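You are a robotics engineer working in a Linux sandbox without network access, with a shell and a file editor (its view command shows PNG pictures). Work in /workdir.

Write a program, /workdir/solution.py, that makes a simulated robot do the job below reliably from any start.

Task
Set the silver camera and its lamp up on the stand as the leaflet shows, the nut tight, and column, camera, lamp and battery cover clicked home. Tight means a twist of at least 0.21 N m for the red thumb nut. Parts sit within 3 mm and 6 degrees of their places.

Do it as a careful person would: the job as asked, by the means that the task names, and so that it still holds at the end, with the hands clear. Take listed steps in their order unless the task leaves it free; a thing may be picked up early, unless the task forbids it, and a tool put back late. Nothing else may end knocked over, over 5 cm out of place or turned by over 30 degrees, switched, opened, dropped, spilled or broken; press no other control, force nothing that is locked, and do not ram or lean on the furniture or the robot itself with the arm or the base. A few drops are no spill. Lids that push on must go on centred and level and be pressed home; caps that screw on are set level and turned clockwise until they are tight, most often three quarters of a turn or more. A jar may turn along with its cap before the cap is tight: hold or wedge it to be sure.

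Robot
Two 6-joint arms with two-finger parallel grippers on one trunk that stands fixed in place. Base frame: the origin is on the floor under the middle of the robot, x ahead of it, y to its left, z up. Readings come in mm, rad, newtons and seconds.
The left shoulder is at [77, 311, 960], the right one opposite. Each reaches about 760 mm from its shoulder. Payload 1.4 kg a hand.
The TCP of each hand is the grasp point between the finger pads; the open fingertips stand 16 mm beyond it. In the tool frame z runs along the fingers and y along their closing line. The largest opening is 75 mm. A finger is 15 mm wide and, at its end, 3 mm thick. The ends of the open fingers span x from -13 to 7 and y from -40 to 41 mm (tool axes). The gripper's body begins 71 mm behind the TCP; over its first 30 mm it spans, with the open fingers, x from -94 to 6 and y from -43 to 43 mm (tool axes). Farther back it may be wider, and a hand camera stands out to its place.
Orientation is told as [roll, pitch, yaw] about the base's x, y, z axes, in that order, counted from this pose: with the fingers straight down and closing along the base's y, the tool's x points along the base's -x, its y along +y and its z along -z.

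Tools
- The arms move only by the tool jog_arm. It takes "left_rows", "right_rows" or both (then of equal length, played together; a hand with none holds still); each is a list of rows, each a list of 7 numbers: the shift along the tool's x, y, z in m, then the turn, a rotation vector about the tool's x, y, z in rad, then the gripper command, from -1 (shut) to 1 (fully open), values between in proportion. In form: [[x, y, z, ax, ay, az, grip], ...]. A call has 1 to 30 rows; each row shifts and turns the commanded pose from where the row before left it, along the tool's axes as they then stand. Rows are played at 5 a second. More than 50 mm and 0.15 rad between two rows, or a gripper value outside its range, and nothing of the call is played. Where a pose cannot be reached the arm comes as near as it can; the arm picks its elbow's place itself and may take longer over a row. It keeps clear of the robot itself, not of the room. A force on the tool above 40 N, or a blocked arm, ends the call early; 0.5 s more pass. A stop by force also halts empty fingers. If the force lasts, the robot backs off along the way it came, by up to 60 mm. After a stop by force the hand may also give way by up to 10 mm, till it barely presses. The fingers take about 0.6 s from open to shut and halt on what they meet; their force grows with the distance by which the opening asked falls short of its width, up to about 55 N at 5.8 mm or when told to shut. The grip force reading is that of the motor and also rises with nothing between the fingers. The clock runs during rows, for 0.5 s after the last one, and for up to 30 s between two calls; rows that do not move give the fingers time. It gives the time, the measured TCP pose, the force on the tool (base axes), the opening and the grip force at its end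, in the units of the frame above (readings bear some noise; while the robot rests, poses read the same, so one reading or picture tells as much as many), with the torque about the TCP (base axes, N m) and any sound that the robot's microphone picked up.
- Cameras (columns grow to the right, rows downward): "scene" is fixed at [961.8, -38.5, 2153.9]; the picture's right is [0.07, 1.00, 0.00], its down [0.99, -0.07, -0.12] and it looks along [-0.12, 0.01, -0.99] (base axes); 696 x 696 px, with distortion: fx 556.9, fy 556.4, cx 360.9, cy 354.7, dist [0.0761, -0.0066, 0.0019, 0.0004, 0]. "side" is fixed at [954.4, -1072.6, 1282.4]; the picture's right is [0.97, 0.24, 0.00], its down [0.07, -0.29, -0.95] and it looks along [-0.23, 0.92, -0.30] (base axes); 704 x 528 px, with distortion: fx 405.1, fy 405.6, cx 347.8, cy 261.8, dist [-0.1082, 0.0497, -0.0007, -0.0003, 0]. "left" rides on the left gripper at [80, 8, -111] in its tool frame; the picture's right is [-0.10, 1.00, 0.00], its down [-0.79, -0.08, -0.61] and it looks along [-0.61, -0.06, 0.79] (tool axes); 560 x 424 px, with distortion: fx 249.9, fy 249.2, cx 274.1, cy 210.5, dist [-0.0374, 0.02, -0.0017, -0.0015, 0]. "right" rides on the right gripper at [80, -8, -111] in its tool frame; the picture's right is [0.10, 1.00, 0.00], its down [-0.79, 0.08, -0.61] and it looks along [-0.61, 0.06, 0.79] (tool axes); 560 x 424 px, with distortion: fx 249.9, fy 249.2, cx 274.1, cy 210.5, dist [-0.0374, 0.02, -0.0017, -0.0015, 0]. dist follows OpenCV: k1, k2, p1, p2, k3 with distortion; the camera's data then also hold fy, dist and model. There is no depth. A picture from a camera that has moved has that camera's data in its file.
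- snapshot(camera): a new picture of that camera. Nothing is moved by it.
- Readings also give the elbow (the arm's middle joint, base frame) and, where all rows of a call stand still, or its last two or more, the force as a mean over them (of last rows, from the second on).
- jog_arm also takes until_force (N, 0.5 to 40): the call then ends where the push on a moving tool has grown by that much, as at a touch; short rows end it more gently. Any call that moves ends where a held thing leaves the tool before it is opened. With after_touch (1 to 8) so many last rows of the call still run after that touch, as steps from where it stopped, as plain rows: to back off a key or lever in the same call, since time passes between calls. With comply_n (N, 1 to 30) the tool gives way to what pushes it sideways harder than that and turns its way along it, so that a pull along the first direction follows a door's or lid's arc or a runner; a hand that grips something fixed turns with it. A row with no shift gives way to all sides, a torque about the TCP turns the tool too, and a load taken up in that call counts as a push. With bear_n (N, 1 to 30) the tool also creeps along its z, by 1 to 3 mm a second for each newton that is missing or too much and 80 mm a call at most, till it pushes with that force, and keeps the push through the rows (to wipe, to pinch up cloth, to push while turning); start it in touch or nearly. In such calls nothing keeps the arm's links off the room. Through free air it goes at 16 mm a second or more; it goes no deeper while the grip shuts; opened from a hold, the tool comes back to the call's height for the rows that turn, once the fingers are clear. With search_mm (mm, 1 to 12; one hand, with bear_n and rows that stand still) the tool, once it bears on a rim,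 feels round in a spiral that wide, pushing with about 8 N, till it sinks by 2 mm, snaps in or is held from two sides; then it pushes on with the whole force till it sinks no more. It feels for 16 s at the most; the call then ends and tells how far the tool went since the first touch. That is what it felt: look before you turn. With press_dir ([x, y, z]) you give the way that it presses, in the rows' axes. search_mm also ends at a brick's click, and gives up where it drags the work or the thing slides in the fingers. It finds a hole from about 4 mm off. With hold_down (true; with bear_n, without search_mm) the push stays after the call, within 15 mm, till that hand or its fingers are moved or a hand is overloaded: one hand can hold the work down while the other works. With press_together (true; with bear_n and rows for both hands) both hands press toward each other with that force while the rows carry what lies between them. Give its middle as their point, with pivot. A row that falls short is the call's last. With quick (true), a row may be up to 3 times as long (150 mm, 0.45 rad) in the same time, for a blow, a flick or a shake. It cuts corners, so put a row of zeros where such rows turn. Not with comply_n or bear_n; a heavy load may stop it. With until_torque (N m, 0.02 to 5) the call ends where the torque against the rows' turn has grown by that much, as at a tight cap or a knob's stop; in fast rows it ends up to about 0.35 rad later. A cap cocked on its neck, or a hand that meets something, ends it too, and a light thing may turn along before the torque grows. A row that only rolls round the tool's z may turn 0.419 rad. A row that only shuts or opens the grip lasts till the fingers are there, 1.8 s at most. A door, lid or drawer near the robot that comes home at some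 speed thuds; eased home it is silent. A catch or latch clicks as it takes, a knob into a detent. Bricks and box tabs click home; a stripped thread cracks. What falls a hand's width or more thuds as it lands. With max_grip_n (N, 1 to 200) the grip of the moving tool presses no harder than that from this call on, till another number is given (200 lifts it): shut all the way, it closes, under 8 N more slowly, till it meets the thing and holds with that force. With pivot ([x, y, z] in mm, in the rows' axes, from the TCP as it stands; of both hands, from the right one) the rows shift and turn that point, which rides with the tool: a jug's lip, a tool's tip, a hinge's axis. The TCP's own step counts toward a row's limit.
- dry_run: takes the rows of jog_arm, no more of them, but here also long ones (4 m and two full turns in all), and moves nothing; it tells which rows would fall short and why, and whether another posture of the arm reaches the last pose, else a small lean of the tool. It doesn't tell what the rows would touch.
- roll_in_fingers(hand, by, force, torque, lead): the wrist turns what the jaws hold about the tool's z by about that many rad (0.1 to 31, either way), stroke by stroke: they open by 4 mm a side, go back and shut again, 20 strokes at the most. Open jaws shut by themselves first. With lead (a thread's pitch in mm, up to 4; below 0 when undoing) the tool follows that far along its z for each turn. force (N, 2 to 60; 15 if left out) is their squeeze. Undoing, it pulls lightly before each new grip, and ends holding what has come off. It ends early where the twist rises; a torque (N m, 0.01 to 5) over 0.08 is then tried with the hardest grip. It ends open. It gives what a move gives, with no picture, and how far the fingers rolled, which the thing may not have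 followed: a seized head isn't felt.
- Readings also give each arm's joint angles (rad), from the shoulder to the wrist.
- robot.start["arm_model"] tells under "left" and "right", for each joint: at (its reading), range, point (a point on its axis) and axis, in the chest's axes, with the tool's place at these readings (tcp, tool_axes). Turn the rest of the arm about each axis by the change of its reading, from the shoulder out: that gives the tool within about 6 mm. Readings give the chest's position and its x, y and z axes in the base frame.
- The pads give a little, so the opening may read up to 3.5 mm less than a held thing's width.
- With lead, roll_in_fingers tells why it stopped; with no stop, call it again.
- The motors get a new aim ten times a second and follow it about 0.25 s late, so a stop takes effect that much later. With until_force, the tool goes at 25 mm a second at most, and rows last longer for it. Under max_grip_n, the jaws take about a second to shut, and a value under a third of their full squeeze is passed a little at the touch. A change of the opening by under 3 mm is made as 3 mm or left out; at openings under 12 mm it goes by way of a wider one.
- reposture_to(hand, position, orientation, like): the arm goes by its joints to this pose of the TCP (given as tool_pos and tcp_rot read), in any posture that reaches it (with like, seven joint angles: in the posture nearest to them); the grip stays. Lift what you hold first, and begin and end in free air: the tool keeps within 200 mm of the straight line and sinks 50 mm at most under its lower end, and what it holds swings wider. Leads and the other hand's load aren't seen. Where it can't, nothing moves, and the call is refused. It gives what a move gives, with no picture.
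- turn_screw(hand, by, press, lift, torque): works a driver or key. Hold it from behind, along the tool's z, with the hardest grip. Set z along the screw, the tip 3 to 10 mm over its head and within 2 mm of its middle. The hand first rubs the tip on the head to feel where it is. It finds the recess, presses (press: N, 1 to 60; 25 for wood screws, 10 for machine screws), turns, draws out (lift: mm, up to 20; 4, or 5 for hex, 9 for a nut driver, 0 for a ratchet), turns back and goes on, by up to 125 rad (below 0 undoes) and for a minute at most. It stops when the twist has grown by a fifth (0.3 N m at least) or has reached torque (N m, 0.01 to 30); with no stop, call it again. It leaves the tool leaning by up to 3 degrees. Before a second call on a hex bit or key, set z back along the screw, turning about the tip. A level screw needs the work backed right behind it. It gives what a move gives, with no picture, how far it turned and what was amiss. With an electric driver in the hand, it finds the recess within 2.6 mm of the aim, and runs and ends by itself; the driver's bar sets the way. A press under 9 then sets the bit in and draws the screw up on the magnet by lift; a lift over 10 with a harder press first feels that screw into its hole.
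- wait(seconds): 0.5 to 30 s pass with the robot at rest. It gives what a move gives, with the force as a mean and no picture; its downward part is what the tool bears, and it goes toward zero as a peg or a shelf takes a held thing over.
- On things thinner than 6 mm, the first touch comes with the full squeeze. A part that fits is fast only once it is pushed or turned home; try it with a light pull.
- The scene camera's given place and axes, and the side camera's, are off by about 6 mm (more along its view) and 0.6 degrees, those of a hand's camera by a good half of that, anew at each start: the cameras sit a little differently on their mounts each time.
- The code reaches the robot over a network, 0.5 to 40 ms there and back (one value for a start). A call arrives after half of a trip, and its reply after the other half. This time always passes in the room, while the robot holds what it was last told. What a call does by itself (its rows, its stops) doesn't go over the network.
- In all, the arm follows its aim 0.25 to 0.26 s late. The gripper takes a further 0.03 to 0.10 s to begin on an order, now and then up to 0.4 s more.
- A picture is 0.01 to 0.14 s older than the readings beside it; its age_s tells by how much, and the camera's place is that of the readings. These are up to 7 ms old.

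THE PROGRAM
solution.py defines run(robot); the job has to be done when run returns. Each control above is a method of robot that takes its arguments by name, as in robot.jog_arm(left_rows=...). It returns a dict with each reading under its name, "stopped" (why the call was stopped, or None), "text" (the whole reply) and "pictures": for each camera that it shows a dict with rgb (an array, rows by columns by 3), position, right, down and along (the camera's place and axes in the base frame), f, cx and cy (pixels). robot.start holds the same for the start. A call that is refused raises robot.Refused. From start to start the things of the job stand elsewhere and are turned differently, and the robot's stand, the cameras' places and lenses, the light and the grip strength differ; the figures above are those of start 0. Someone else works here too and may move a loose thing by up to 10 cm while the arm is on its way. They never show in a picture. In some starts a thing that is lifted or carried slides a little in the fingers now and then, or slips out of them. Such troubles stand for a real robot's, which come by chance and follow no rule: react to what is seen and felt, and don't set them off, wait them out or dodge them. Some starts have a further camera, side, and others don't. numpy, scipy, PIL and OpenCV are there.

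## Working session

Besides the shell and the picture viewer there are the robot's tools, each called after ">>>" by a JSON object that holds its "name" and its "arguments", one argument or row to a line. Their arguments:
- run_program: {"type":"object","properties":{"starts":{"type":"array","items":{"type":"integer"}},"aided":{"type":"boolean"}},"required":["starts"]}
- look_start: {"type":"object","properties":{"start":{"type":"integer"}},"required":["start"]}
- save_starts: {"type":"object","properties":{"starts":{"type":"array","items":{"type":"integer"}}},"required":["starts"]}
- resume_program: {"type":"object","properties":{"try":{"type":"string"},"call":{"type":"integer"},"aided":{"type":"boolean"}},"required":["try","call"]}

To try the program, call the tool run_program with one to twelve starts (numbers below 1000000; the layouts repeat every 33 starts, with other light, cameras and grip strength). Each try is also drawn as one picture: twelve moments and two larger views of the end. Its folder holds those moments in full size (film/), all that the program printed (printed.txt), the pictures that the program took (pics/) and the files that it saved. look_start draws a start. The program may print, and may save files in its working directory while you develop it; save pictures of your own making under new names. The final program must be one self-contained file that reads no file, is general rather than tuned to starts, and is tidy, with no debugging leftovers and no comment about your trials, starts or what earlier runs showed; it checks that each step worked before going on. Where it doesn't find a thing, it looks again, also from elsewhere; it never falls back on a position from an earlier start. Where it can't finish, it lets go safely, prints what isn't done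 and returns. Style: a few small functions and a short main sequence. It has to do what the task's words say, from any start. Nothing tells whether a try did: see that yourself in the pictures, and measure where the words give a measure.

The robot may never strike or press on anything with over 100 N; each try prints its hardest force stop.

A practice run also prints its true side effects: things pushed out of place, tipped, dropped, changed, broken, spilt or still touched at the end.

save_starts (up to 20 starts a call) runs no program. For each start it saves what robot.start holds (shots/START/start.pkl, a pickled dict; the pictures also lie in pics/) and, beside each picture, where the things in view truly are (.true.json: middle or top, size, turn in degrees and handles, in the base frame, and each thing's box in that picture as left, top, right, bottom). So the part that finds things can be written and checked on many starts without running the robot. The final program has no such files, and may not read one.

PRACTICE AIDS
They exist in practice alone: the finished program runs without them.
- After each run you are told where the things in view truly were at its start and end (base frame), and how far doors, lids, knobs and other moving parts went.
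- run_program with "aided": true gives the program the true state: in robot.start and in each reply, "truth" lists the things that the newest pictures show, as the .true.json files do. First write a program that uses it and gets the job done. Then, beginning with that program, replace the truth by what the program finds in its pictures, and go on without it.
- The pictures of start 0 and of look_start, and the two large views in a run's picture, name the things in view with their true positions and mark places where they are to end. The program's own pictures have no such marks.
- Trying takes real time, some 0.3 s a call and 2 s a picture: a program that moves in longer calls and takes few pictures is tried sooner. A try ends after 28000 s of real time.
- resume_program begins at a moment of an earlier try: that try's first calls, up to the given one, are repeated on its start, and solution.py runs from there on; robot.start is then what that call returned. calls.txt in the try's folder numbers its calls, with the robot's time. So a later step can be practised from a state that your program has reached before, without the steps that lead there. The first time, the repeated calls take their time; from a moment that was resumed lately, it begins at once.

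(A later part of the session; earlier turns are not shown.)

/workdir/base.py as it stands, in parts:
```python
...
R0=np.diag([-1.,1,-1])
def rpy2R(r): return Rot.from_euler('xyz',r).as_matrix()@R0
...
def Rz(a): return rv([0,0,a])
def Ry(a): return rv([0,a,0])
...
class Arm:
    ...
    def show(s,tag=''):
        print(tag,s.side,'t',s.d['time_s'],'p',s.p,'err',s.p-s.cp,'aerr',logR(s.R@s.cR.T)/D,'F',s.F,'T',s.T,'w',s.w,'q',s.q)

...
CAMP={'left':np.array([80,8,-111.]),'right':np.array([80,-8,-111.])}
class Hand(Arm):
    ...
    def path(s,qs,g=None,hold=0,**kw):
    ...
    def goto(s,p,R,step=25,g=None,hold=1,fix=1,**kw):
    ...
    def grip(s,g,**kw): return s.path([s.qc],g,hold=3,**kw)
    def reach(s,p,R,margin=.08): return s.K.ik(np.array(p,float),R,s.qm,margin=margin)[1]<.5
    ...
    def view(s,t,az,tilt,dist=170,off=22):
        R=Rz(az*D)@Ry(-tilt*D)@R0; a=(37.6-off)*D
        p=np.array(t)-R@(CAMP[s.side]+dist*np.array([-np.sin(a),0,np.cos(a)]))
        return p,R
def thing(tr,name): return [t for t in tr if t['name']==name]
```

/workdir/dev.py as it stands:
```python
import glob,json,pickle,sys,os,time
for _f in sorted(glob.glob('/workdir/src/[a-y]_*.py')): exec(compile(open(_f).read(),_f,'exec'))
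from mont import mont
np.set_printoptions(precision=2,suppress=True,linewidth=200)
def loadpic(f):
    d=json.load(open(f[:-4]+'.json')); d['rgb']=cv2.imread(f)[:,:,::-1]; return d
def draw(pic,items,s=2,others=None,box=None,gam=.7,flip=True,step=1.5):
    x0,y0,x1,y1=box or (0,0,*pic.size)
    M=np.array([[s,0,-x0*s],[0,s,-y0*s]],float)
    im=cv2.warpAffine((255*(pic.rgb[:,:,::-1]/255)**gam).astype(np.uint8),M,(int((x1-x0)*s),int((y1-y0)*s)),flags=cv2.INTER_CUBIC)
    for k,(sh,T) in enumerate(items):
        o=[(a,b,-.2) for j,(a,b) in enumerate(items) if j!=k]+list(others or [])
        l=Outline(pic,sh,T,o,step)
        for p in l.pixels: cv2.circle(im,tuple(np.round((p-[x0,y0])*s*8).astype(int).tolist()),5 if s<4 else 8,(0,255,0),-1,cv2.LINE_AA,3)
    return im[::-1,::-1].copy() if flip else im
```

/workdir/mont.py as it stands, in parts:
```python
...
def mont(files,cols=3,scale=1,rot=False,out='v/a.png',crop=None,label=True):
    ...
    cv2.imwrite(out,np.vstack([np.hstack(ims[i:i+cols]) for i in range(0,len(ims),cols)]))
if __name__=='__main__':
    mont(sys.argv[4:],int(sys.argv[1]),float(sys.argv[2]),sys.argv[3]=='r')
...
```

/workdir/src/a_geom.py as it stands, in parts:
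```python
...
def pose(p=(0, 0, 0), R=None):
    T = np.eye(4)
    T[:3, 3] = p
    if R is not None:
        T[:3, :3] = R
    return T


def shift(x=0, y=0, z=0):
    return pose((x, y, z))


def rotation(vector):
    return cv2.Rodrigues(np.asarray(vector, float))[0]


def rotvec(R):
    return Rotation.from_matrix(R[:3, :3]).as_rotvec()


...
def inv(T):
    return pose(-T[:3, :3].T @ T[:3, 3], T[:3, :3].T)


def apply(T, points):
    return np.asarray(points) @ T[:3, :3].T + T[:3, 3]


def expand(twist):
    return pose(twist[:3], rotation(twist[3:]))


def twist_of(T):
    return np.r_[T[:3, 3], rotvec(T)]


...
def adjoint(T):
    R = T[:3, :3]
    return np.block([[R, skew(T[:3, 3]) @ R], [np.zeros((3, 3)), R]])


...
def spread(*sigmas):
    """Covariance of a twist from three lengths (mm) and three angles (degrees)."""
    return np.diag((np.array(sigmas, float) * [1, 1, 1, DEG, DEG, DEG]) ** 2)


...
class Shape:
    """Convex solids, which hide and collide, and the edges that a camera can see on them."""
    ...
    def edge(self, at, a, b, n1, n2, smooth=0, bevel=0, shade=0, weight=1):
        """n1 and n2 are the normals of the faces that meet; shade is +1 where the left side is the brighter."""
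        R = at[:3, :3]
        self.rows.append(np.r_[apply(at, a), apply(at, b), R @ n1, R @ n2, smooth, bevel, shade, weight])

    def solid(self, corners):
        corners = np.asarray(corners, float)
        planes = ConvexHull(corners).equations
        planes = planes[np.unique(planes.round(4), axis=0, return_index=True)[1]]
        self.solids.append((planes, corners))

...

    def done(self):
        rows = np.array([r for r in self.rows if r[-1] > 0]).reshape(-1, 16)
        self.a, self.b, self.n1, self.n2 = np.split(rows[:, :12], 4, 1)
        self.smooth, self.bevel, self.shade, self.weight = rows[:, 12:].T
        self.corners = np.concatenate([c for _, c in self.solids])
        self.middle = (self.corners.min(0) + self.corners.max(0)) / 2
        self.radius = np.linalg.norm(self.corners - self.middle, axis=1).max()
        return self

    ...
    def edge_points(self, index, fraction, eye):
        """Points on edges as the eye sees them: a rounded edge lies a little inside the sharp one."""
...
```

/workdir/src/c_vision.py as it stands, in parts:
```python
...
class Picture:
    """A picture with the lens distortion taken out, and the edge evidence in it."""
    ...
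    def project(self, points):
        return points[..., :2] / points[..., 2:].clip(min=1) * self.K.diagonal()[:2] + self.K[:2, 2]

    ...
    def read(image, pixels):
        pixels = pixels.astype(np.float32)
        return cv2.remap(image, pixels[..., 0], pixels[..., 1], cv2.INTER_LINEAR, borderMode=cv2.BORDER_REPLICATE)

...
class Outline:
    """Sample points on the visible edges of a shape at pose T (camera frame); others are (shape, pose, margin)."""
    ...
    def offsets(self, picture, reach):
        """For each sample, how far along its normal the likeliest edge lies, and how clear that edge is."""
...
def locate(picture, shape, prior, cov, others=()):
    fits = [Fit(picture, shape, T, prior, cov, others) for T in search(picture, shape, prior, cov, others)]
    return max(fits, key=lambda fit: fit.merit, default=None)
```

View /workdir/v/a.png

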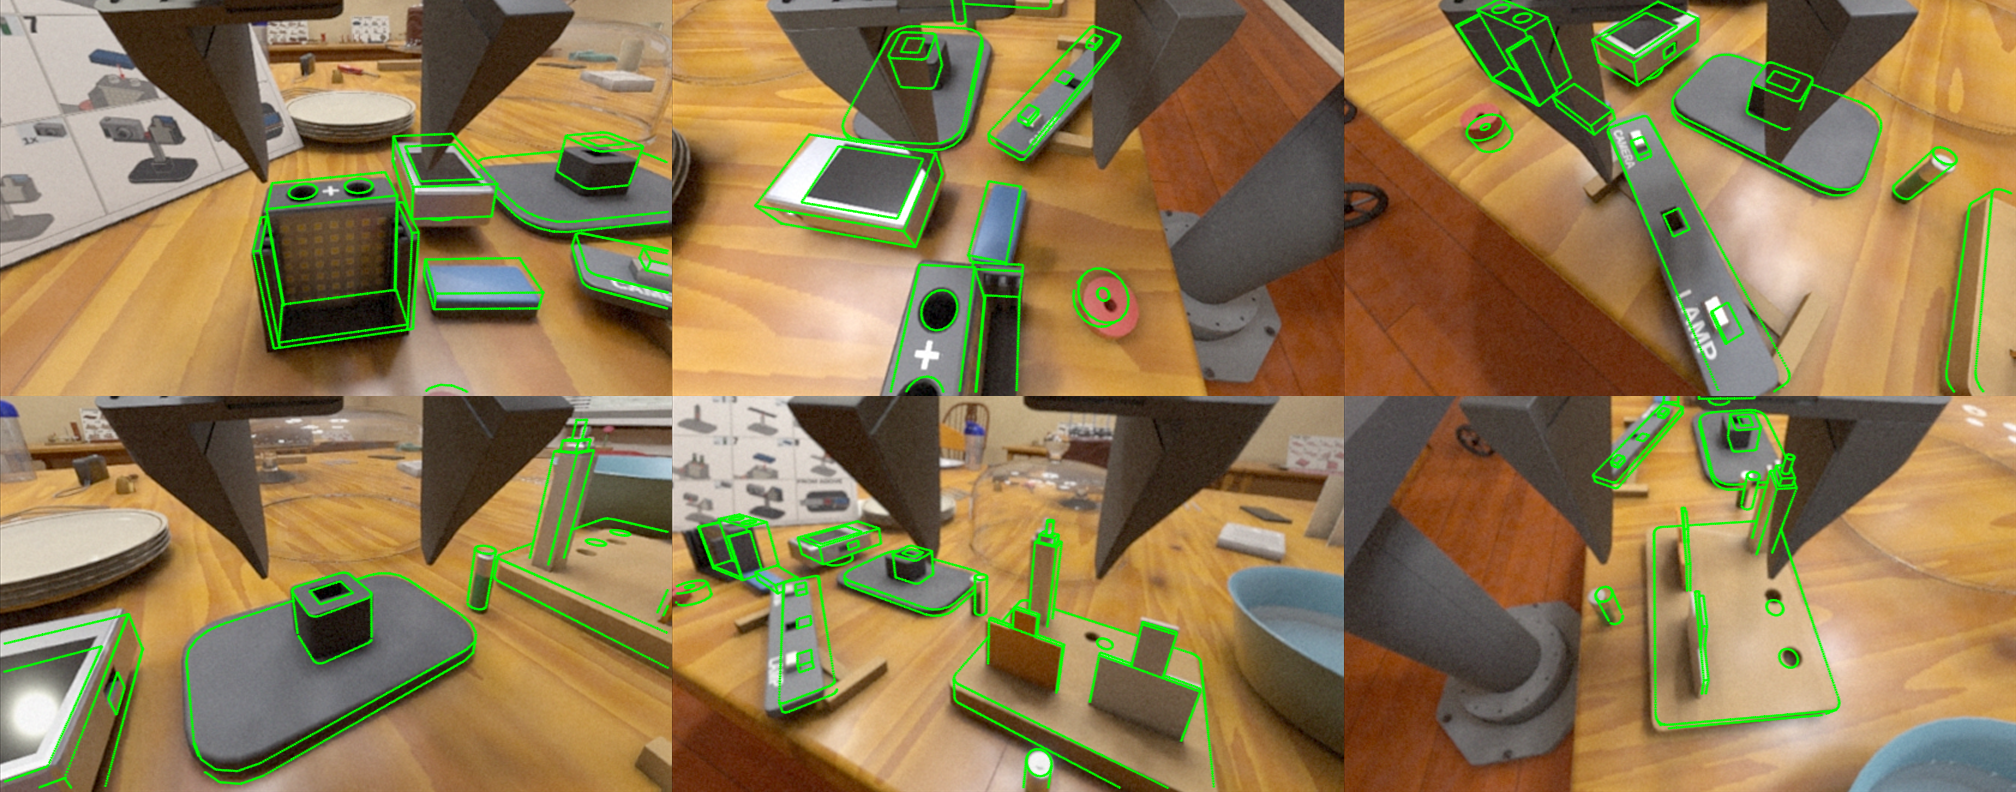

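```bash
cd /workdir; df -h . | tail -1; cat > solution.py <<'E'
import sys; sys.path.insert(0,'/workdir')
from base import *
def run(robot):
    sys.stdout=open('log.txt','w')
    L=Hand(robot,'left'); Rr=Hand(robot,'right'); tr=robot.start['truth']
    if isinstance(tr,dict): tr=tr['things']
    rng=np.random.default_rng(int(abs(L.p[0])*10)); rec=[]
    def snap(H,tag,cam=None):
        p=robot.snapshot(camera=cam or H.side)['pictures'][cam or H.side]; rec.append(dict(tag=tag,cam=cam or H.side,**{h.side:dict(p=h.p,R=h.R,q=h.qm,qc=h.qc,w=h.w) for h in (L,Rr)}))
    for H in (L,Rr): H.goto([280,H.K.pt[0][1]*1.4,980],R0,fix=0)
    for H,names in [(L,['black photo lamp','silver camera','blue battery cover','red thumb nut','camera bracket','photo stand foot']),(Rr,['square column','amber filter','white diffuser','photo stand foot','camera bracket'])]:
        for n in names:
            t=np.array(thing(tr,n)[0]['centre']); top=thing(tr,n)[0]['foot_top_z'][1]; t[2]=top-10
            b=np.degrees(np.arctan2(t[1]-H.K.pt[0][1],t[0]-60)); vs=[]
            for k in range(200):
                az=rng.uniform(-100,100); tilt=rng.uniform(-10,45); off=rng.uniform(10,30)
                for dist in range(150,300,10):
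                    p,R=H.view(t,az+b,tilt,dist,off)
                    if p[2]>max(top+30,865 if H is L else 930): break
                cam=p+R@CAMP[H.side]
                if H.reach(p,R,.15) and cam[0]>260 and p[0]>300 and cam[1]<370 and (cam[0]<520 or abs(cam[1])<200 and cam[0]<600): vs.append((az,p,R))
                if len(vs)==4: break
            for az,p,R in sorted(vs,key=lambda v:v[0]):
                H.goto(p,R,fix=0,hold=2); H.show(n); snap(H,n)
        H.goto([330,H.K.pt[0][1]*1.1,980],R0,fix=0)
        for g in (.5,0,-.5,-1,1): H.grip(g); snap(H,'grip')
    Rr.goto([400,-150,1000],Rz(90*D)@Ry(-45*D)@R0,fix=0,hold=2)
    for yaw in (-90,-45,0,45):
        L.goto([400,70,1000],Rz(yaw*D)@Ry(-10*D)@R0,fix=0,hold=2); L.show(); snap(Rr,'hand')
    pickle.dump((rec,robot.start['arm_model'],robot.start['chest position']),open('rec.pkl','wb'))
    sys.stdout.flush()
E
```

```text
/dev/vda        252G  1.7G   80G   3% /
```

>>> {"name": "run_program", "arguments": {
  "starts": [1,3,5],
  "aided": true
}}

```text
start 1: the program ran to its end; ended at 165 s after 121 calls; force stops 0; side effects: none; picture: runs/009_start1/film.png
truly, at the start (base frame, mm): photo stand foot middle [527.0, 48.0, 782.0], turned -92.0 degrees; camera bracket middle [385.0, 112.0, 782.0], turned -90.0 degrees; green battery middle [557.0, -115.0, 785.0], turned -173.0 degrees; green battery middle [438.0, -43.0, 785.0], turned 59.0 degrees; amber filter middle [373.0, -135.0, 807.0], turned -84.0 degrees; white diffuser middle [386.0, -224.0, 816.0], turned -84.0 degrees; square column middle [452.0, -111.0, 831.0], turned -84.0 degrees; red thumb nut middle [351.0, 323.0, 768.0], turned -83.0 degrees; silver camera middle [532.0, 220.0, 782.0], turned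 7.0 degrees; black photo lamp middle [431.0, 281.0, 795.0], turned -100.0 degrees; blue battery cover middle [348.0, 414.0, 766.0], turned -109.0 degrees; bracket rest middle [385.0, 112.0, 767.0], turned -90.0 degrees; camera parts holder middle [414.0, -176.0, 771.0], turned -84.0 degrees; blue washing bowl middle [540.0, -430.0, 801.0], turned 0.0 degrees
truly, at the end (base frame, mm): photo stand foot middle [527.0, 48.0, 782.0], turned -92.0 degrees; camera bracket middle [385.0, 112.0, 782.0], turned -90.0 degrees; green battery middle [557.0, -115.0, 785.0], turned -173.0 degrees; green battery middle [438.0, -43.0, 785.0], turned 59.0 degrees; amber filter middle [373.0, -135.0, 807.0], turned -84.0 degrees; white diffuser middle [386.0, -224.0, 816.0], turned -84.0 degrees; square column middle [452.0, -111.0, 831.0], turned -84.0 degrees; red thumb nut middle [351.0, 323.0, 768.0], turned -83.0 degrees; silver camera middle [532.0, 220.0, 782.0], turned 7.0 degrees; black photo lamp middle [431.0, 281.0, 795.0], turned -100.0 degrees; blue battery cover middle [348.0, 414.0, 766.0], turned -109.0 degrees; camera parts holder middle [414.0, -176.0, 771.0], turned -84.0 degrees; bracket rest middle [385.0, 112.0, 767.0], turned -90.0 degrees; blue washing bowl middle [540.0, -430.0, 801.0], turned 0.0 degrees; glass cake dome middle [770.0, -80.0, 862.0], turned 0.0 degrees; side plate middle [760.0, 240.0, 789.0], turned -25.0 degrees

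start 3: the program ran to its end; ended at 165 s after 121 calls; force stops 0; side effects: none; picture: runs/009_start3/film.png
truly, at the start (base frame, mm): photo stand foot middle [473.0, -109.0, 782.0], turned -75.0 degrees; camera bracket middle [349.0, -84.0, 782.0], turned -93.0 degrees; green battery middle [287.0, -112.0, 785.0], turned 62.0 degrees; green battery middle [521.0, -266.0, 785.0], turned -113.0 degrees; amber filter middle [348.0, -289.0, 807.0], turned -85.0 degrees; white diffuser middle [358.0, -379.0, 816.0], turned -85.0 degrees; square column middle [428.0, -268.0, 831.0], turned -85.0 degrees; red thumb nut middle [298.0, 138.0, 768.0], turned 57.0 degrees; silver camera middle [520.0, 62.0, 790.0], turned -90.0 degrees; black photo lamp middle [418.0, 98.0, 784.0], turned 52.0 degrees; blue battery cover middle [320.0, 231.0, 766.0], turned -85.0 degrees; bracket rest middle [349.0, -84.0, 767.0], turned -93.0 degrees; camera parts holder middle [387.0, -331.0, 771.0], turned -85.0 degrees; glass cake dome middle [720.0, -230.0, 862.0], turned 0.0 degrees; blue washing bowl middle [490.0, -580.0, 801.0], turned 0.0 degrees
truly, at the end (base frame, mm): photo stand foot middle [473.0, -109.0, 782.0], turned -75.0 degrees; camera bracket middle [349.0, -84.0, 782.0], turned -93.0 degrees; green battery middle [287.0, -112.0, 785.0], turned 62.0 degrees; green battery middle [521.0, -266.0, 785.0], turned -113.0 degrees; amber filter middle [348.0, -289.0, 807.0], turned -85.0 degrees; white diffuser middle [358.0, -379.0, 816.0], turned -85.0 degrees; square column middle [428.0, -268.0, 831.0], turned -85.0 degrees; red thumb nut middle [298.0, 138.0, 768.0], turned 57.0 degrees; silver camera middle [520.0, 62.0, 790.0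], turned -90.0 degrees; black photo lamp middle [418.0, 98.0, 784.0], turned 52.0 degrees; blue battery cover middle [320.0, 231.0, 766.0], turned -85.0 degrees; bracket rest middle [349.0, -84.0, 767.0], turned -93.0 degrees; camera parts holder middle [387.0, -331.0, 771.0], turned -85.0 degrees; glass cake dome middle [720.0, -230.0, 862.0], turned 0.0 degrees; side plate middle [710.0, 90.0, 789.0], turned -25.0 degrees; side plate middle [710.0, 90.0, 782.0], turned 2.0 degrees

start 5: the program ran to its end; ended at 162 s after 121 calls; force stops 0; side effects: none; picture: runs/009_start5/film.png
truly, at the start (base frame, mm): photo stand foot middle [588.0, 41.0, 782.0], turned -96.0 degrees; camera bracket middle [430.0, 60.0, 782.0], turned -89.0 degrees; green battery middle [423.0, -334.0, 785.0], turned -82.0 degrees; green battery middle [397.0, -174.0, 785.0], turned -1.0 degrees; amber filter middle [470.0, -136.0, 807.0], turned -81.0 degrees; white diffuser middle [487.0, -224.0, 816.0], turned -81.0 degrees; square column middle [548.0, -108.0, 831.0], turned -81.0 degrees; red thumb nut middle [420.0, 234.0, 768.0], turned -126.0 degrees; silver camera middle [611.0, 251.0, 782.0], turned -179.0 degrees; black photo lamp middle [506.0, 244.0, 784.0], turned 74.0 degrees; blue battery cover middle [398.0, 368.0, 766.0], turned 117.0 degrees; bracket rest middle [430.0, 60.0, 767.0], turned -89.0 degrees; camera parts holder middle [513.0, -174.0, 771.0], turned -81.0 degrees; blue washing bowl middle [590.0, -430.0, 801.0], turned 0.0 degrees
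truly, at the end (base frame, mm): photo stand foot middle [588.0, 41.0, 782.0], turned -96.0 degrees; camera bracket middle [430.0, 60.0, 782.0], turned -89.0 degrees; green battery middle [423.0, -334.0, 785.0], turned -82.0 degrees; green battery middle [397.0, -174.0, 785.0], turned -1.0 degrees; amber filter middle [470.0, -136.0, 807.0], turned -81.0 degrees; white diffuser middle [487.0, -224.0, 816.0], turned -81.0 degrees; square column middle [548.0, -108.0, 831.0], turned -81.0 degrees; red thumb nut middle [420.0, 234.0, 768.0], turned -126.0 degrees; silver camera middle [611.0, 251.0, 782.0], turned -179.0 degrees; black photo lamp middle [506.0, 244.0, 784.0], turned 74.0 degrees; blue battery cover middle [398.0, 368.0, 766.0], turned 117.0 degrees; bracket rest middle [430.0, 60.0, 767.0], turned -89.0 degrees; camera parts holder middle [513.0, -174.0, 771.0], turned -81.0 degrees; blue washing bowl middle [590.0, -430.0, 801.0], turned 0.0 degrees; glass cake dome middle [820.0, -80.0, 862.0], turned 0.0 degrees
```

```bash
cd /workdir; ls runs; for R in $(ls -d runs/* | tail -3); do grep "STOP\|IK" $R/log.txt | cut -c1-200; done; R=$(ls -d runs/*start3 | tail -1); python3 mont.py 4 0.9 r $(ls $R/pics/*right.png | tail -8)
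```

```text
003_start3
004_start0
005_start0
006_start0
007_start1
008_start0
009_start1
009_start3
009_start5
IK 19.7079676449793 [0.56 0.59 0.95 1.5  1.74 1.34]
IK 19.842967295486556 [0.56 0.59 0.95 1.5  1.74 1.34]
IK 19.701584788815207 [0.56 0.59 0.95 1.5  1.74 1.34]
```

View /workdir/v/a.png

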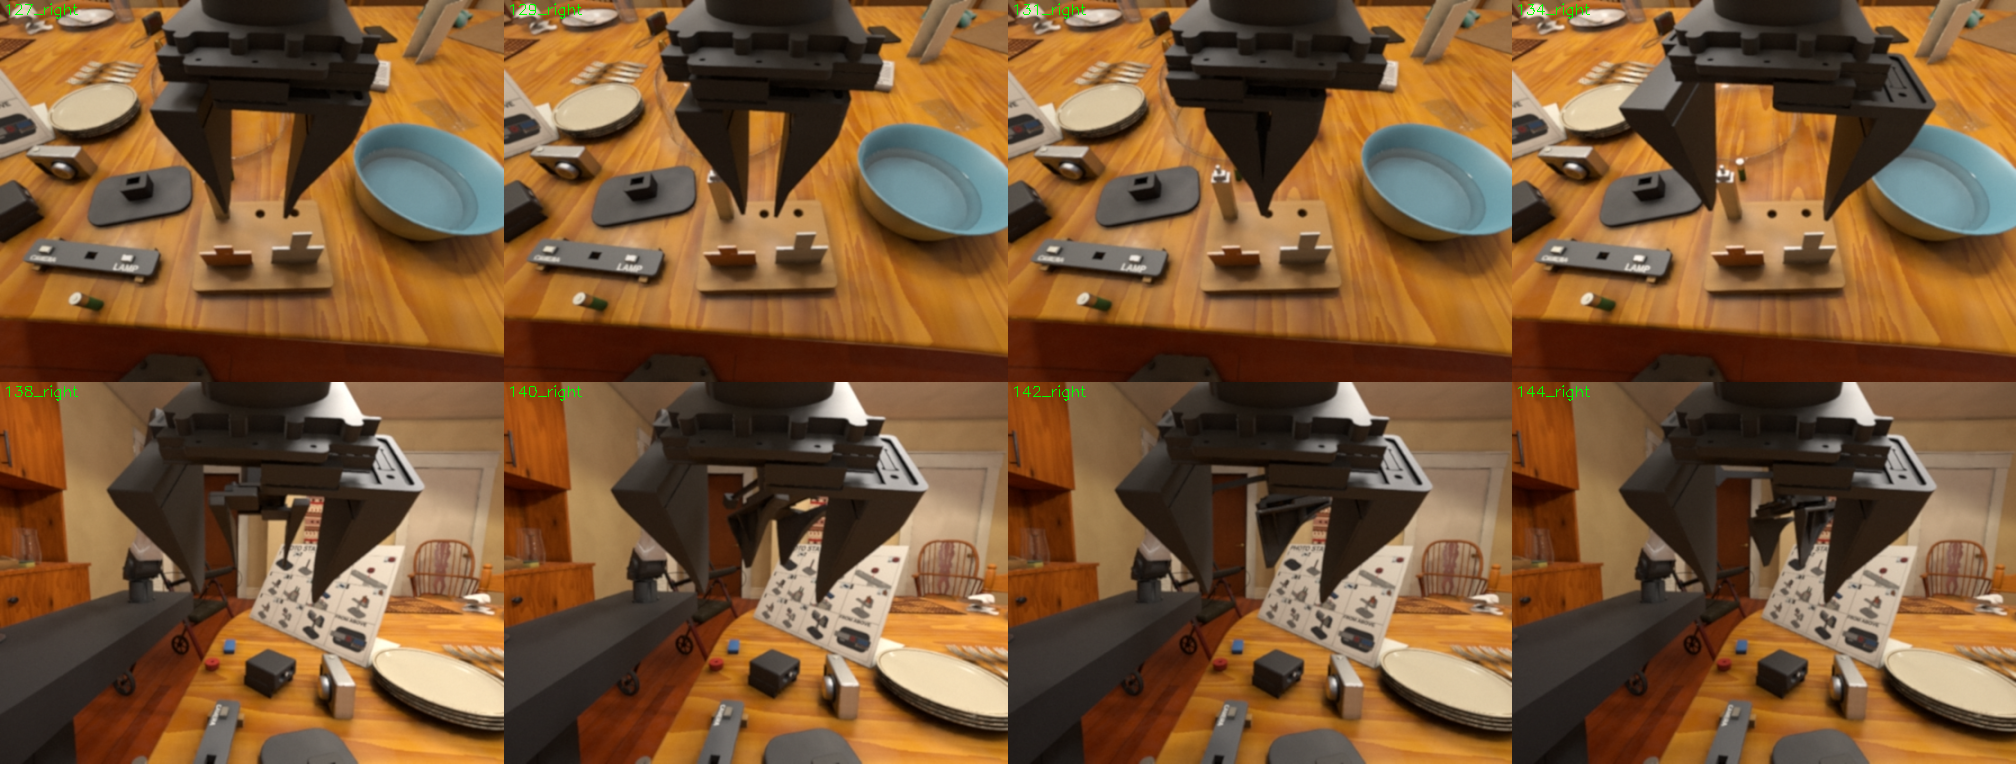

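```bash
cd /workdir; cat > solution.py <<'E'
import sys; sys.path.insert(0,'/workdir')
from base import *
def run(robot):
    sys.stdout=open('log.txt','w')
    L=Hand(robot,'left'); Rr=Hand(robot,'right'); rec=[]
    def snap(H,tag,cam=None):
        p=robot.snapshot(camera=cam or H.side)['pictures'][cam or H.side]; rec.append(dict(tag=tag,cam=cam or H.side,**{h.side:dict(p=h.p,R=h.R,q=h.qm,qc=h.qc,w=h.w) for h in (L,Rr)}))
    L.goto([350,250,950],R0,fix=0)
    Rr.goto([470,-120,1110],Rz(75*D)@Ry(-68*D)@R0,fix=0,hold=2); Rr.show()
    for g in (1,-1):
      for yaw in (-105,-60,-15,30,75)[::g]:
        L.goto([450,90,920],Rz(yaw*D)@R0,fix=0,hold=2,g=g); L.show(); snap(Rr,'hand')
    pickle.dump((rec,robot.start['arm_model'],robot.start['chest position']),open('rec.pkl','wb'))
    sys.stdout.flush()
E
```

```text
(no output)
```

>>> {"name": "run_program", "arguments": {
  "starts": [3]
}}

```text
start 3: the program ran to its end; ended at 32 s after 22 calls; force stops 0; side effects: none; picture: runs/010_start3/film.png
truly, at the start (base frame, mm): photo stand foot middle [473.0, -109.0, 782.0], turned -75.0 degrees; camera bracket middle [349.0, -84.0, 782.0], turned -93.0 degrees; green battery middle [287.0, -112.0, 785.0], turned 62.0 degrees; green battery middle [521.0, -266.0, 785.0], turned -113.0 degrees; amber filter middle [348.0, -289.0, 807.0], turned -85.0 degrees; white diffuser middle [358.0, -379.0, 816.0], turned -85.0 degrees; square column middle [428.0, -268.0, 831.0], turned -85.0 degrees; red thumb nut middle [298.0, 138.0, 768.0], turned 57.0 degrees; silver camera middle [520.0, 62.0, 790.0], turned -90.0 degrees; black photo lamp middle [418.0, 98.0, 784.0], turned 52.0 degrees; blue battery cover middle [320.0, 231.0, 766.0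], turned -85.0 degrees; bracket rest middle [349.0, -84.0, 767.0], turned -93.0 degrees; camera parts holder middle [387.0, -331.0, 771.0], turned -85.0 degrees; glass cake dome middle [720.0, -230.0, 862.0], turned 0.0 degrees; blue washing bowl middle [490.0, -580.0, 801.0], turned 0.0 degrees
truly, at the end (base frame, mm): photo stand foot middle [473.0, -109.0, 782.0], turned -75.0 degrees; camera bracket middle [349.0, -84.0, 782.0], turned -93.0 degrees; green battery middle [287.0, -112.0, 785.0], turned 62.0 degrees; green battery middle [521.0, -266.0, 785.0], turned -113.0 degrees; amber filter middle [348.0, -289.0, 807.0], turned -85.0 degrees; white diffuser middle [358.0, -379.0, 816.0], turned -85.0 degrees; square column middle [428.0, -268.0, 831.0], turned -85.0 degrees; red thumb nut middle [298.0, 138.0, 768.0], turned 57.0 degrees; silver camera middle [520.0, 62.0, 790.0], turned -90.0 degrees; black photo lamp middle [418.0, 98.0, 784.0], turned 52.0 degrees; blue battery cover middle [320.0, 231.0, 766.0], turned -85.0 degrees; bracket rest middle [349.0, -84.0, 767.0], turned -93.0 degrees; side plate middle [710.0, 90.0, 789.0], turned -25.0 degrees; side plate middle [710.0, 90.0, 782.0], turned 2.0 degrees; side plate middle [710.0, 90.0, 776.0], turned 21.0 degrees; side plate middle [710.0, 90.0, 770.0], turned -23.0 degrees
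```

```bash
cd /workdir; R=$(ls -d runs/* | tail -1); echo $R; grep "STOP\|IK" $R/log.txt | cut -c1-200; python3 -c "
from mont import *;import glob
f=sorted(glob.glob('$R/pics/*right.png'))[1:]
mont([(255*(cv2.imread(x)/255)**.6).astype(np.uint8) for x in f],5,1.3,True,crop=(130,0,430,300))
"
```

```text
runs/010_start3
IK 2.8927947426384883 [ 0.54  0.94  0.7   1.5   1.57 -0.5 ]
IK 15.438835764072197 [0.47 0.98 0.62 1.5  1.57 0.21]
IK 15.438835764071895 [0.47 0.98 0.62 1.5  1.57 0.21]
IK 2.89279474262873 [ 0.54  0.94  0.7   1.5   1.57 -0.5 ]
```

View /workdir/v/a.png

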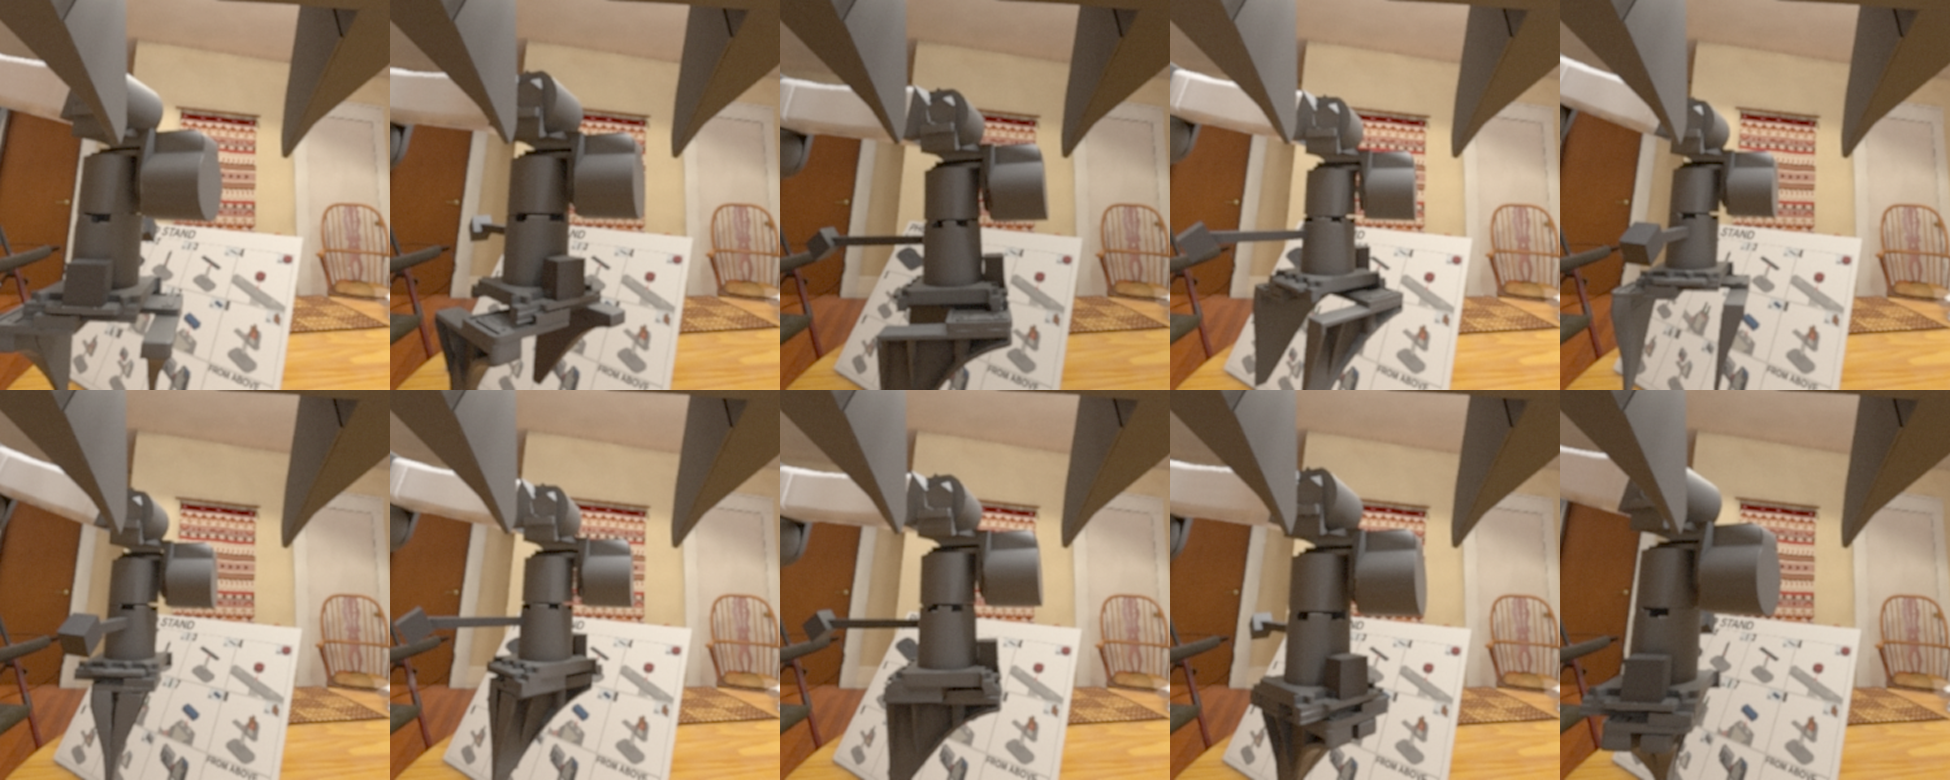

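```bash
cd /workdir; cat > t2.py <<'E'
from dev import *
def recs(run):
    rec,am,ch=pickle.load(open(f'runs/{run}/rec.pkl','rb'))
    fs=sorted(glob.glob(f'runs/{run}/pics/*.png')); fs=[f for f in fs if '/000_' not in f]
    assert len(fs)==len(rec)
    for r,f in zip(rec,fs): r['f']=f
    return rec,am,ch
def grid(pic,box,s,gam=.5,step=20):
    im=draw(pic,[],s,box=box,gam=gam,flip=False)
    for x in range(box[0],box[2],step):
        cv2.putText(im,str(x),(int((x-box[0])*s),10),0,.4,(255,255,0))
        for y in range(box[1],box[3],step): cv2.drawMarker(im,(int((x-box[0])*s),int((y-box[1])*s)),(255,255,0),0,5)
    for y in range(box[1],box[3],step): cv2.putText(im,str(y),(0,int((y-box[1])*s)),0,.4,(255,255,0))
    return im
if __name__=='__main__':
    rec,am,ch=recs('009_start3')
    g=[r for r in rec if r['tag']=='grip' and r['cam']=='right']; print([r['right']['w'] for r in g])
    mont([grid(Picture(loadpic(g[k]['f'])),b,2.8) for k,b in ((4,(80,160,460,424)),(2,(140,160,420,424)))],2)
E
python3 t2.py
```

```text
[56.0, 37.0, 19.0, 0.0, 74.8]
```

View /workdir/v/a.png

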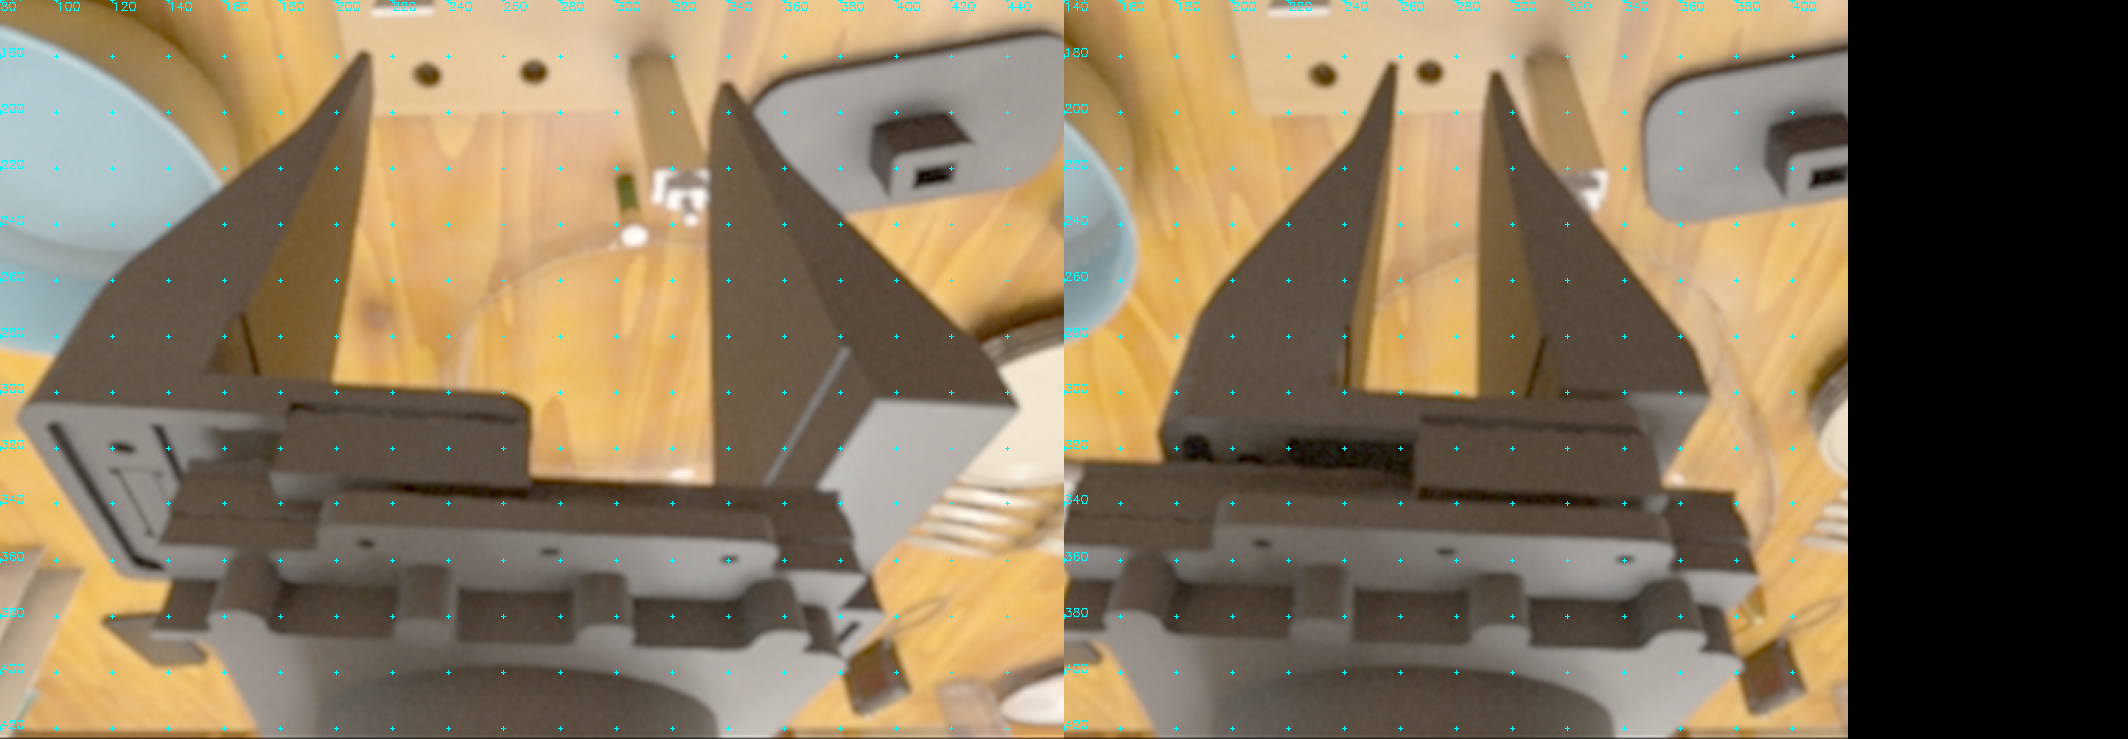

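```bash
cd /workdir; cat > t3.py <<'E'
from t2 import *
from base import rpy2R
from scipy.optimize import least_squares
rec,am,ch=recs('009_start3')
g=[r for r in rec if r['tag']=='grip' and r['cam']=='right']
p=Picture(loadpic(g[4]['f'])); r=g[4]['right']; M=inv(pose(r['p'],r['R']))@p.told; print(M.round(4).tolist())
for s in (0,1,2):
  d=pickle.load(open(f'shots/{s}/start.pkl','rb'))
  for side in ('left','right'):
    q=Picture(d['pictures'][side]); m=inv(pose(d[side+'_tool_pos'],rpy2R(d[side+'_tcp_rot'])))@q.told; print(side,m[:3,3],rotvec(m).round(4).tolist(),q.K[:2].ravel(),d['pictures'][side]['dist'].tolist())
for sg,pts in ((1,[((339,189.5),(294,185.5)),((444,306),(370,302)),((392,302),(319,299)),((381,284),(311,280))]),(-1,[((210,178),(257,182)),((187,206),(243,211)),((87,306),(175,313))])):
  for a,b in pts:
    f=lambda x:np.r_[p.project(apply(inv(M),x+[0,sg*37.4,0]))-a,p.project(apply(inv(M),x+[0,sg*9.5,0]))-b]
    o=least_squares(f,np.zeros(3)); print(sg,o.x,o.fun)
def onplane(uv,ax,val):
    d=M[:3,:3]@p.ray(uv)[0]; return M[:3,3]+d*(val-M[ax,3])/d[ax]
print('inner back +',[onplane(u,1,37.4) for u in ((334,205),(333,260),(335,332))])
print('inner back -',[onplane(u,1,-37.4) for u in ((213,195),(206,250),(198,296))])
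print('outer',[onplane(u,0,5) for u in ((187,206),(122,256),(87,306),(358,217),(428,282),(444,306))])
print('rail',[onplane(u,0,-3) for u in ((148,324),(380,336),(137,353),(388,364),(269,305),(269,331))])
E
python3 t3.py
```

```text
[[0.0976, -0.7871, -0.6091, 79.7101], [0.9952, 0.0774, 0.0595, -8.3706], [0.0003, -0.612, 0.7909, -111.7054], [0.0, 0.0, 0.0, 1.0]]
left [  80.81    8.02 -110.57] [-0.4941, -0.5474, 1.6009] [249.9   0.  274.1   0.  249.2 210.5] [-0.0374, 0.02, -0.0017, -0.0015, 0.0]
right [  80.75   -8.5  -111.53] [-0.5316, -0.4845, 1.4159] [249.9   0.  274.1   0.  249.2 210.5] [-0.0374, 0.02, -0.0017, -0.0015, 0.0]
left [  80.8     7.7  -110.18] [-0.4957, -0.5465, 1.6016] [249.9   0.  274.1   0.  249.2 210.5] [-0.0374, 0.02, -0.0017, -0.0015, 0.0]
right [  79.99   -8.59 -111.6 ] [-0.5326, -0.4826, 1.4145] [249.9   0.  274.1   0.  249.2 210.5] [-0.0374, 0.02, -0.0017, -0.0015, 0.0]
left [  80.78    7.71 -110.41] [-0.4962, -0.5488, 1.6006] [249.9   0.  274.1   0.  249.2 210.5] [-0.0374, 0.02, -0.0017, -0.0015, 0.0]
right [  79.79   -8.49 -111.52] [-0.5328, -0.4844, 1.4137] [249.9   0.  274.1   0.  249.2 210.5] [-0.0374, 0.02, -0.0017, -0.0015, 0.0]
1 [ 0.39  2.   17.58] [ 0.01 -0.11 -0.01  0.11]
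1 [  2.31  24.4  -60.73] [-0.01  0.11  0.01 -0.11]
1 [ -0.66   6.7  -58.54] [-0.03  0.59  0.03 -0.58]
1 [  1.09   4.16 -51.74] [-0.01  0.15  0.01 -0.15]
-1 [ 0.92 -1.49 17.33] [-0.    0.02  0.   -0.02]
-1 [  1.14  -6.99 -11.82] [-0.03  0.34  0.03 -0.35]
-1 [  0.11 -23.84 -67.12] [-0.06  1.19  0.06 -1.22]
inner back + [array([-8.08, 37.4 , 12.56]), array([-30.11,  37.4 , -12.68]), array([-50.84,  37.4 , -45.34])]
inner back - [array([-10.14, -37.4 ,  15.82]), array([-30.96, -37.4 , -10.74]), array([-41.85, -37.4 , -34.02])]
outer [array([  5.  , -42.68, -16.46]), array([  5.  , -57.32, -49.26]), array([  5.  , -58.19, -69.48]), array([  5.  ,  41.15, -14.69]), array([  5.  ,  58.6 , -52.36]), array([  5.  ,  59.39, -62.46])]
rail [array([ -3.  , -41.51, -70.06]), array([ -3.  ,  36.26, -70.28]), array([ -3.  , -41.25, -78.94]), array([ -3.  ,  35.83, -79.07]), array([ -3.  ,  -2.14, -60.89]), array([ -3.  ,  -1.98, -70.42])]
```

```bash
cd /workdir; python3 - <<'E'
s=open('src/a_geom.py').read()
s=s.replace('''    def done(self):''','''    def add(self, other, at):
        for r in other.rows:
            self.edge(at, r[:3], r[3:6], r[6:9], r[9:12], *r[12:])
        for planes, corners in other.solids:
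            self.solids.append((planes @ inv(at), apply(at, corners)))
        return self

    def done(self):''')
open('src/a_geom.py','w').write(s)
E
cat > ba.py <<'E'
from t2 import *
import scipy.sparse as sp, scipy.sparse.linalg as spl
def ba(build,G,free,V,obs,iters=4,reach=(3,2,1.5,1,1,1,1,1)):
    """V: name->[T,T0,cov]; obs: (pic,camvar,[(shape,objvar or fixed T)],occluder fn)"""
    names=list(V); ix={n:6*i+len(free) for i,n in enumerate(names)}; N=len(free)+6*len(names); G0=dict(G)
    for it in range(iters):
        S=build(G); dS=[build({**G,k:G[k]+.05}) for k in free]
        ch=[{n for n in S if not(np.array_equal(S[n].a,d[n].a) and np.array_equal(S[n].bevel,d[n].bevel))} for d in dS]
        A=np.zeros((N,N)); b=np.zeros(N); res={}
        for pic,cam,items,occ in obs:
            Ts=[inv(V[cam][0])@(V[o][0] if isinstance(o,str) else o) for _,o in items]
            for k,((n,o),T) in enumerate(zip(items,Ts)):
                if apply(T,S[n].middle)[2]<30 or np.linalg.norm(T[:3,3])>450: continue
                l=Outline(pic,S[n],T,[(S[m],U,1) for j,((m,_),U) in enumerate(zip(items,Ts)) if j!=k and occ is not None]+(occ or []))
                if len(l)<10: continue
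                r=reach[it]; off,cl=l.offsets(pic,r); w=l.weight*cl/(1+(off/(.6*r))**2)**2
                cols=list(range(ix[cam],ix[cam]+6)); J=[-l.J@adjoint(inv(T))]
                if isinstance(o,str): cols+=list(range(ix[o],ix[o]+6)); J.append(l.J)
                for g,d in enumerate(dS):
                    if n in ch[g]:
                        P=d[n].edge_points(l.index,l.fraction,inv(T)[:3,3])[0]
                        J.append((((pic.project(apply(T,P))-l.pixels)*l.normal).sum(1)/.05)[:,None]); cols.append(g)
                J=np.hstack(J); A[np.ix_(cols,cols)]+=J.T@(w[:,None]*J); b[cols]+=J.T@(w*off)
                res.setdefault(n,[]).append(((w*off**2).sum(),w.sum(),l.weight.sum()))
        for n in names:
            W=np.linalg.inv(V[n][2]); i=ix[n]; A[i:i+6,i:i+6]+=W; b[i:i+6]-=W@twist_of(inv(V[n][1])@V[n][0])
        for g,k in enumerate(free): A[g,g]+=.2; b[g]-=.2*(G[k]-G0[k])
        x=np.linalg.solve(A,b)*(1.3 if it<iters-1 else 1)
        for n in names: V[n][0]=V[n][0]@expand(x[ix[n]:ix[n]+6])
        for g,k in enumerate(free): G[k]+=x[g]
    print({n:(round(float(np.sqrt(np.sum(r,0)[0]/np.sum(r,0)[1])),2),round(float(np.sum(r,0)[1]/np.sum(r,0)[2]),2)) for n,r in res.items()})
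    sd=np.sqrt(np.diag(np.linalg.inv(A)))
    print(' '.join('%s=%.2f(%.2f)'%(k,G[k],sd[g]) for g,k in enumerate(free)))
E
cat > t4.py <<'E'
from ba import *
G=dict(xf=1.5,z0=17,t0=2.2,z1=-12,t1=6.5,z2=-48,t2=21.5,z2m=-48,t2m=22,z3=-61,t3=24.5,z3m=-69,t3m=24,b0=-6,zb=11,b1=-30,zb1=-12,b2=-50,rx=-3,rz=-70,ry0=-40,ry1=38,rz1=-79)
def build(G):
    g=type('g',(),G); S={}; I=np.eye(4)
    for sg in (1,-1):
        s=S[sg]=Shape(); m=np.array([1,sg,1.])
        z2,t2,z3,t3=(g.z2,g.t2,g.z3,g.t3) if sg>0 else (g.z2m,g.t2m,g.z3m,g.t3m)
        o=[np.array(p)*m for p in [(g.xf,0,g.z0),(g.xf,g.t0,g.z0),(g.xf,g.t1,g.z1),(g.xf,t2,z2),(g.xf,t3,z3)]]
        for a,b in zip(o,o[1:]): s.edge(I,a,b,X,X)
        o=[np.array(p)*m for p in [(g.xf-3,0,g.z0),(g.b0,0,g.zb),(g.b1,0,g.zb1),(g.b2,0,-45)]]
        for a,b in zip(o,o[1:]): s.edge(I,a,b,X,X)
        s.edge(I,np.array([g.xf,0,g.z0]),np.array([g.xf,0,-50]),X,X,weight=.5)
        s.solid(np.array([[0,0,0],[1,0,0],[0,1,0],[0,0,1]])*.01+[-20,0,0])
    s=S[0]=Shape(); o=np.array([(g.rx,g.ry0,g.rz1),(g.rx,g.ry0,g.rz),(g.rx,g.ry1,g.rz),(g.rx,g.ry1,g.rz1)])
    for a,b in zip(o,np.roll(o,1,0)): s.edge(I,a,b,X,X)
    s.solid(np.array([[0,0,0],[1,0,0],[0,1,0],[0,0,1]])*.01+[-20,0,0])
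    return {k:s.done() for k,s in S.items()}
MOUNT={'left':pose([80.3,8,-110.8],rotation([-.4955,-.5475,1.601])),'right':pose([80.3,-8.3,-111.3],rotation([-.5323,-.4838,1.4147]))}
if __name__=='__main__':
  V={};obs=[];S=build(G); cov=spread(2.5,2.5,2.5,.35,.35,.35)
  def add(key,side,data,w):
    p=Picture(data); items=[(1,shift(0,w/2)),(-1,shift(0,-w/2)),(0,np.eye(4))]
    if key not in V:
        sh=Shape()
        for n,T in items: sh.add(S[n],T)
        T0=inv(MOUNT[side]); a=adjoint(MOUNT[side]); f=locate(p,sh.done(),T0,a@cov@a.T)
        V[key]=[inv(f.T),MOUNT[side],cov]
    p.maps={}; obs.append((p,key,items,None))
  for s in range(24):
    d=pickle.load(open(f'shots/{s}/start.pkl','rb'))
    for side in MOUNT: add(f'{s}{side}',side,d['pictures'][side],75)
  for s in (1,3,5):
    for r in recs(f'009_start{s}')[0]:
        if r['tag']=='grip': add(f'{s}{r["cam"]}',r['cam'],loadpic(r['f']),r[r['cam']]['w'])
  ba(build,G,[k for k in G if k not in('zb','zb1')],V,obs,7)
  E=np.array([twist_of(inv(v[1])@v[0]) for v in V.values()])*[1,1,1,57.3,57.3,57.3]; print(E.mean(0),E.std(0)); print(E[:6])
  S=build(G); mont([draw(obs[k][0],[(S[n],inv(V[obs[k][1]][0])@T) for n,T in obs[k][2]],1.8,box=(80,160,460,400)) for k in (0,1,4,49,55,56)],3)
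E
time python3 t4.py
```

```text
{1: (0.26, 0.44), -1: (0.25, 0.43), 0: (0.2, 0.27)}
xf=5.44(0.22) z0=17.20(0.39) t0=2.06(0.09) z1=-11.72(0.31) t1=7.24(0.08) z2=-48.00(0.31) t2=22.42(0.11) z2m=-48.67(0.26) t2m=22.60(0.07) z3=-61.00(2.24) t3=24.50(2.24) z3m=-69.00(2.24) t3m=24.00(2.24) b0=-11.48(0.24) b1=-27.01(0.23) b2=-50.00(2.24) rx=2.95(0.76) rz=-69.19(0.46) ry0=-39.20(0.38) ry1=37.10(0.35) rz1=-78.52(0.38)
[0.44 0.91 0.86 0.02 0.05 0.06] [1.94 1.6  3.39 0.14 0.16 0.21]
[[ 2.25 -2.45  6.15 -0.13 -0.03  0.01]
 [ 0.42 -0.68  4.91  0.33 -0.04 -0.01]
 [-0.01  1.89  4.71 -0.13 -0.15  0.04]
 [-0.2   0.45  3.69 -0.07  0.12 -0.19]
 [ 2.21  2.1  -0.85  0.03  0.11  0.15]
 [-2.94  0.8   1.4   0.02 -0.21 -0.25]]
real	0m30.328s
user	0m37.859s
sys	0m4.761s
```

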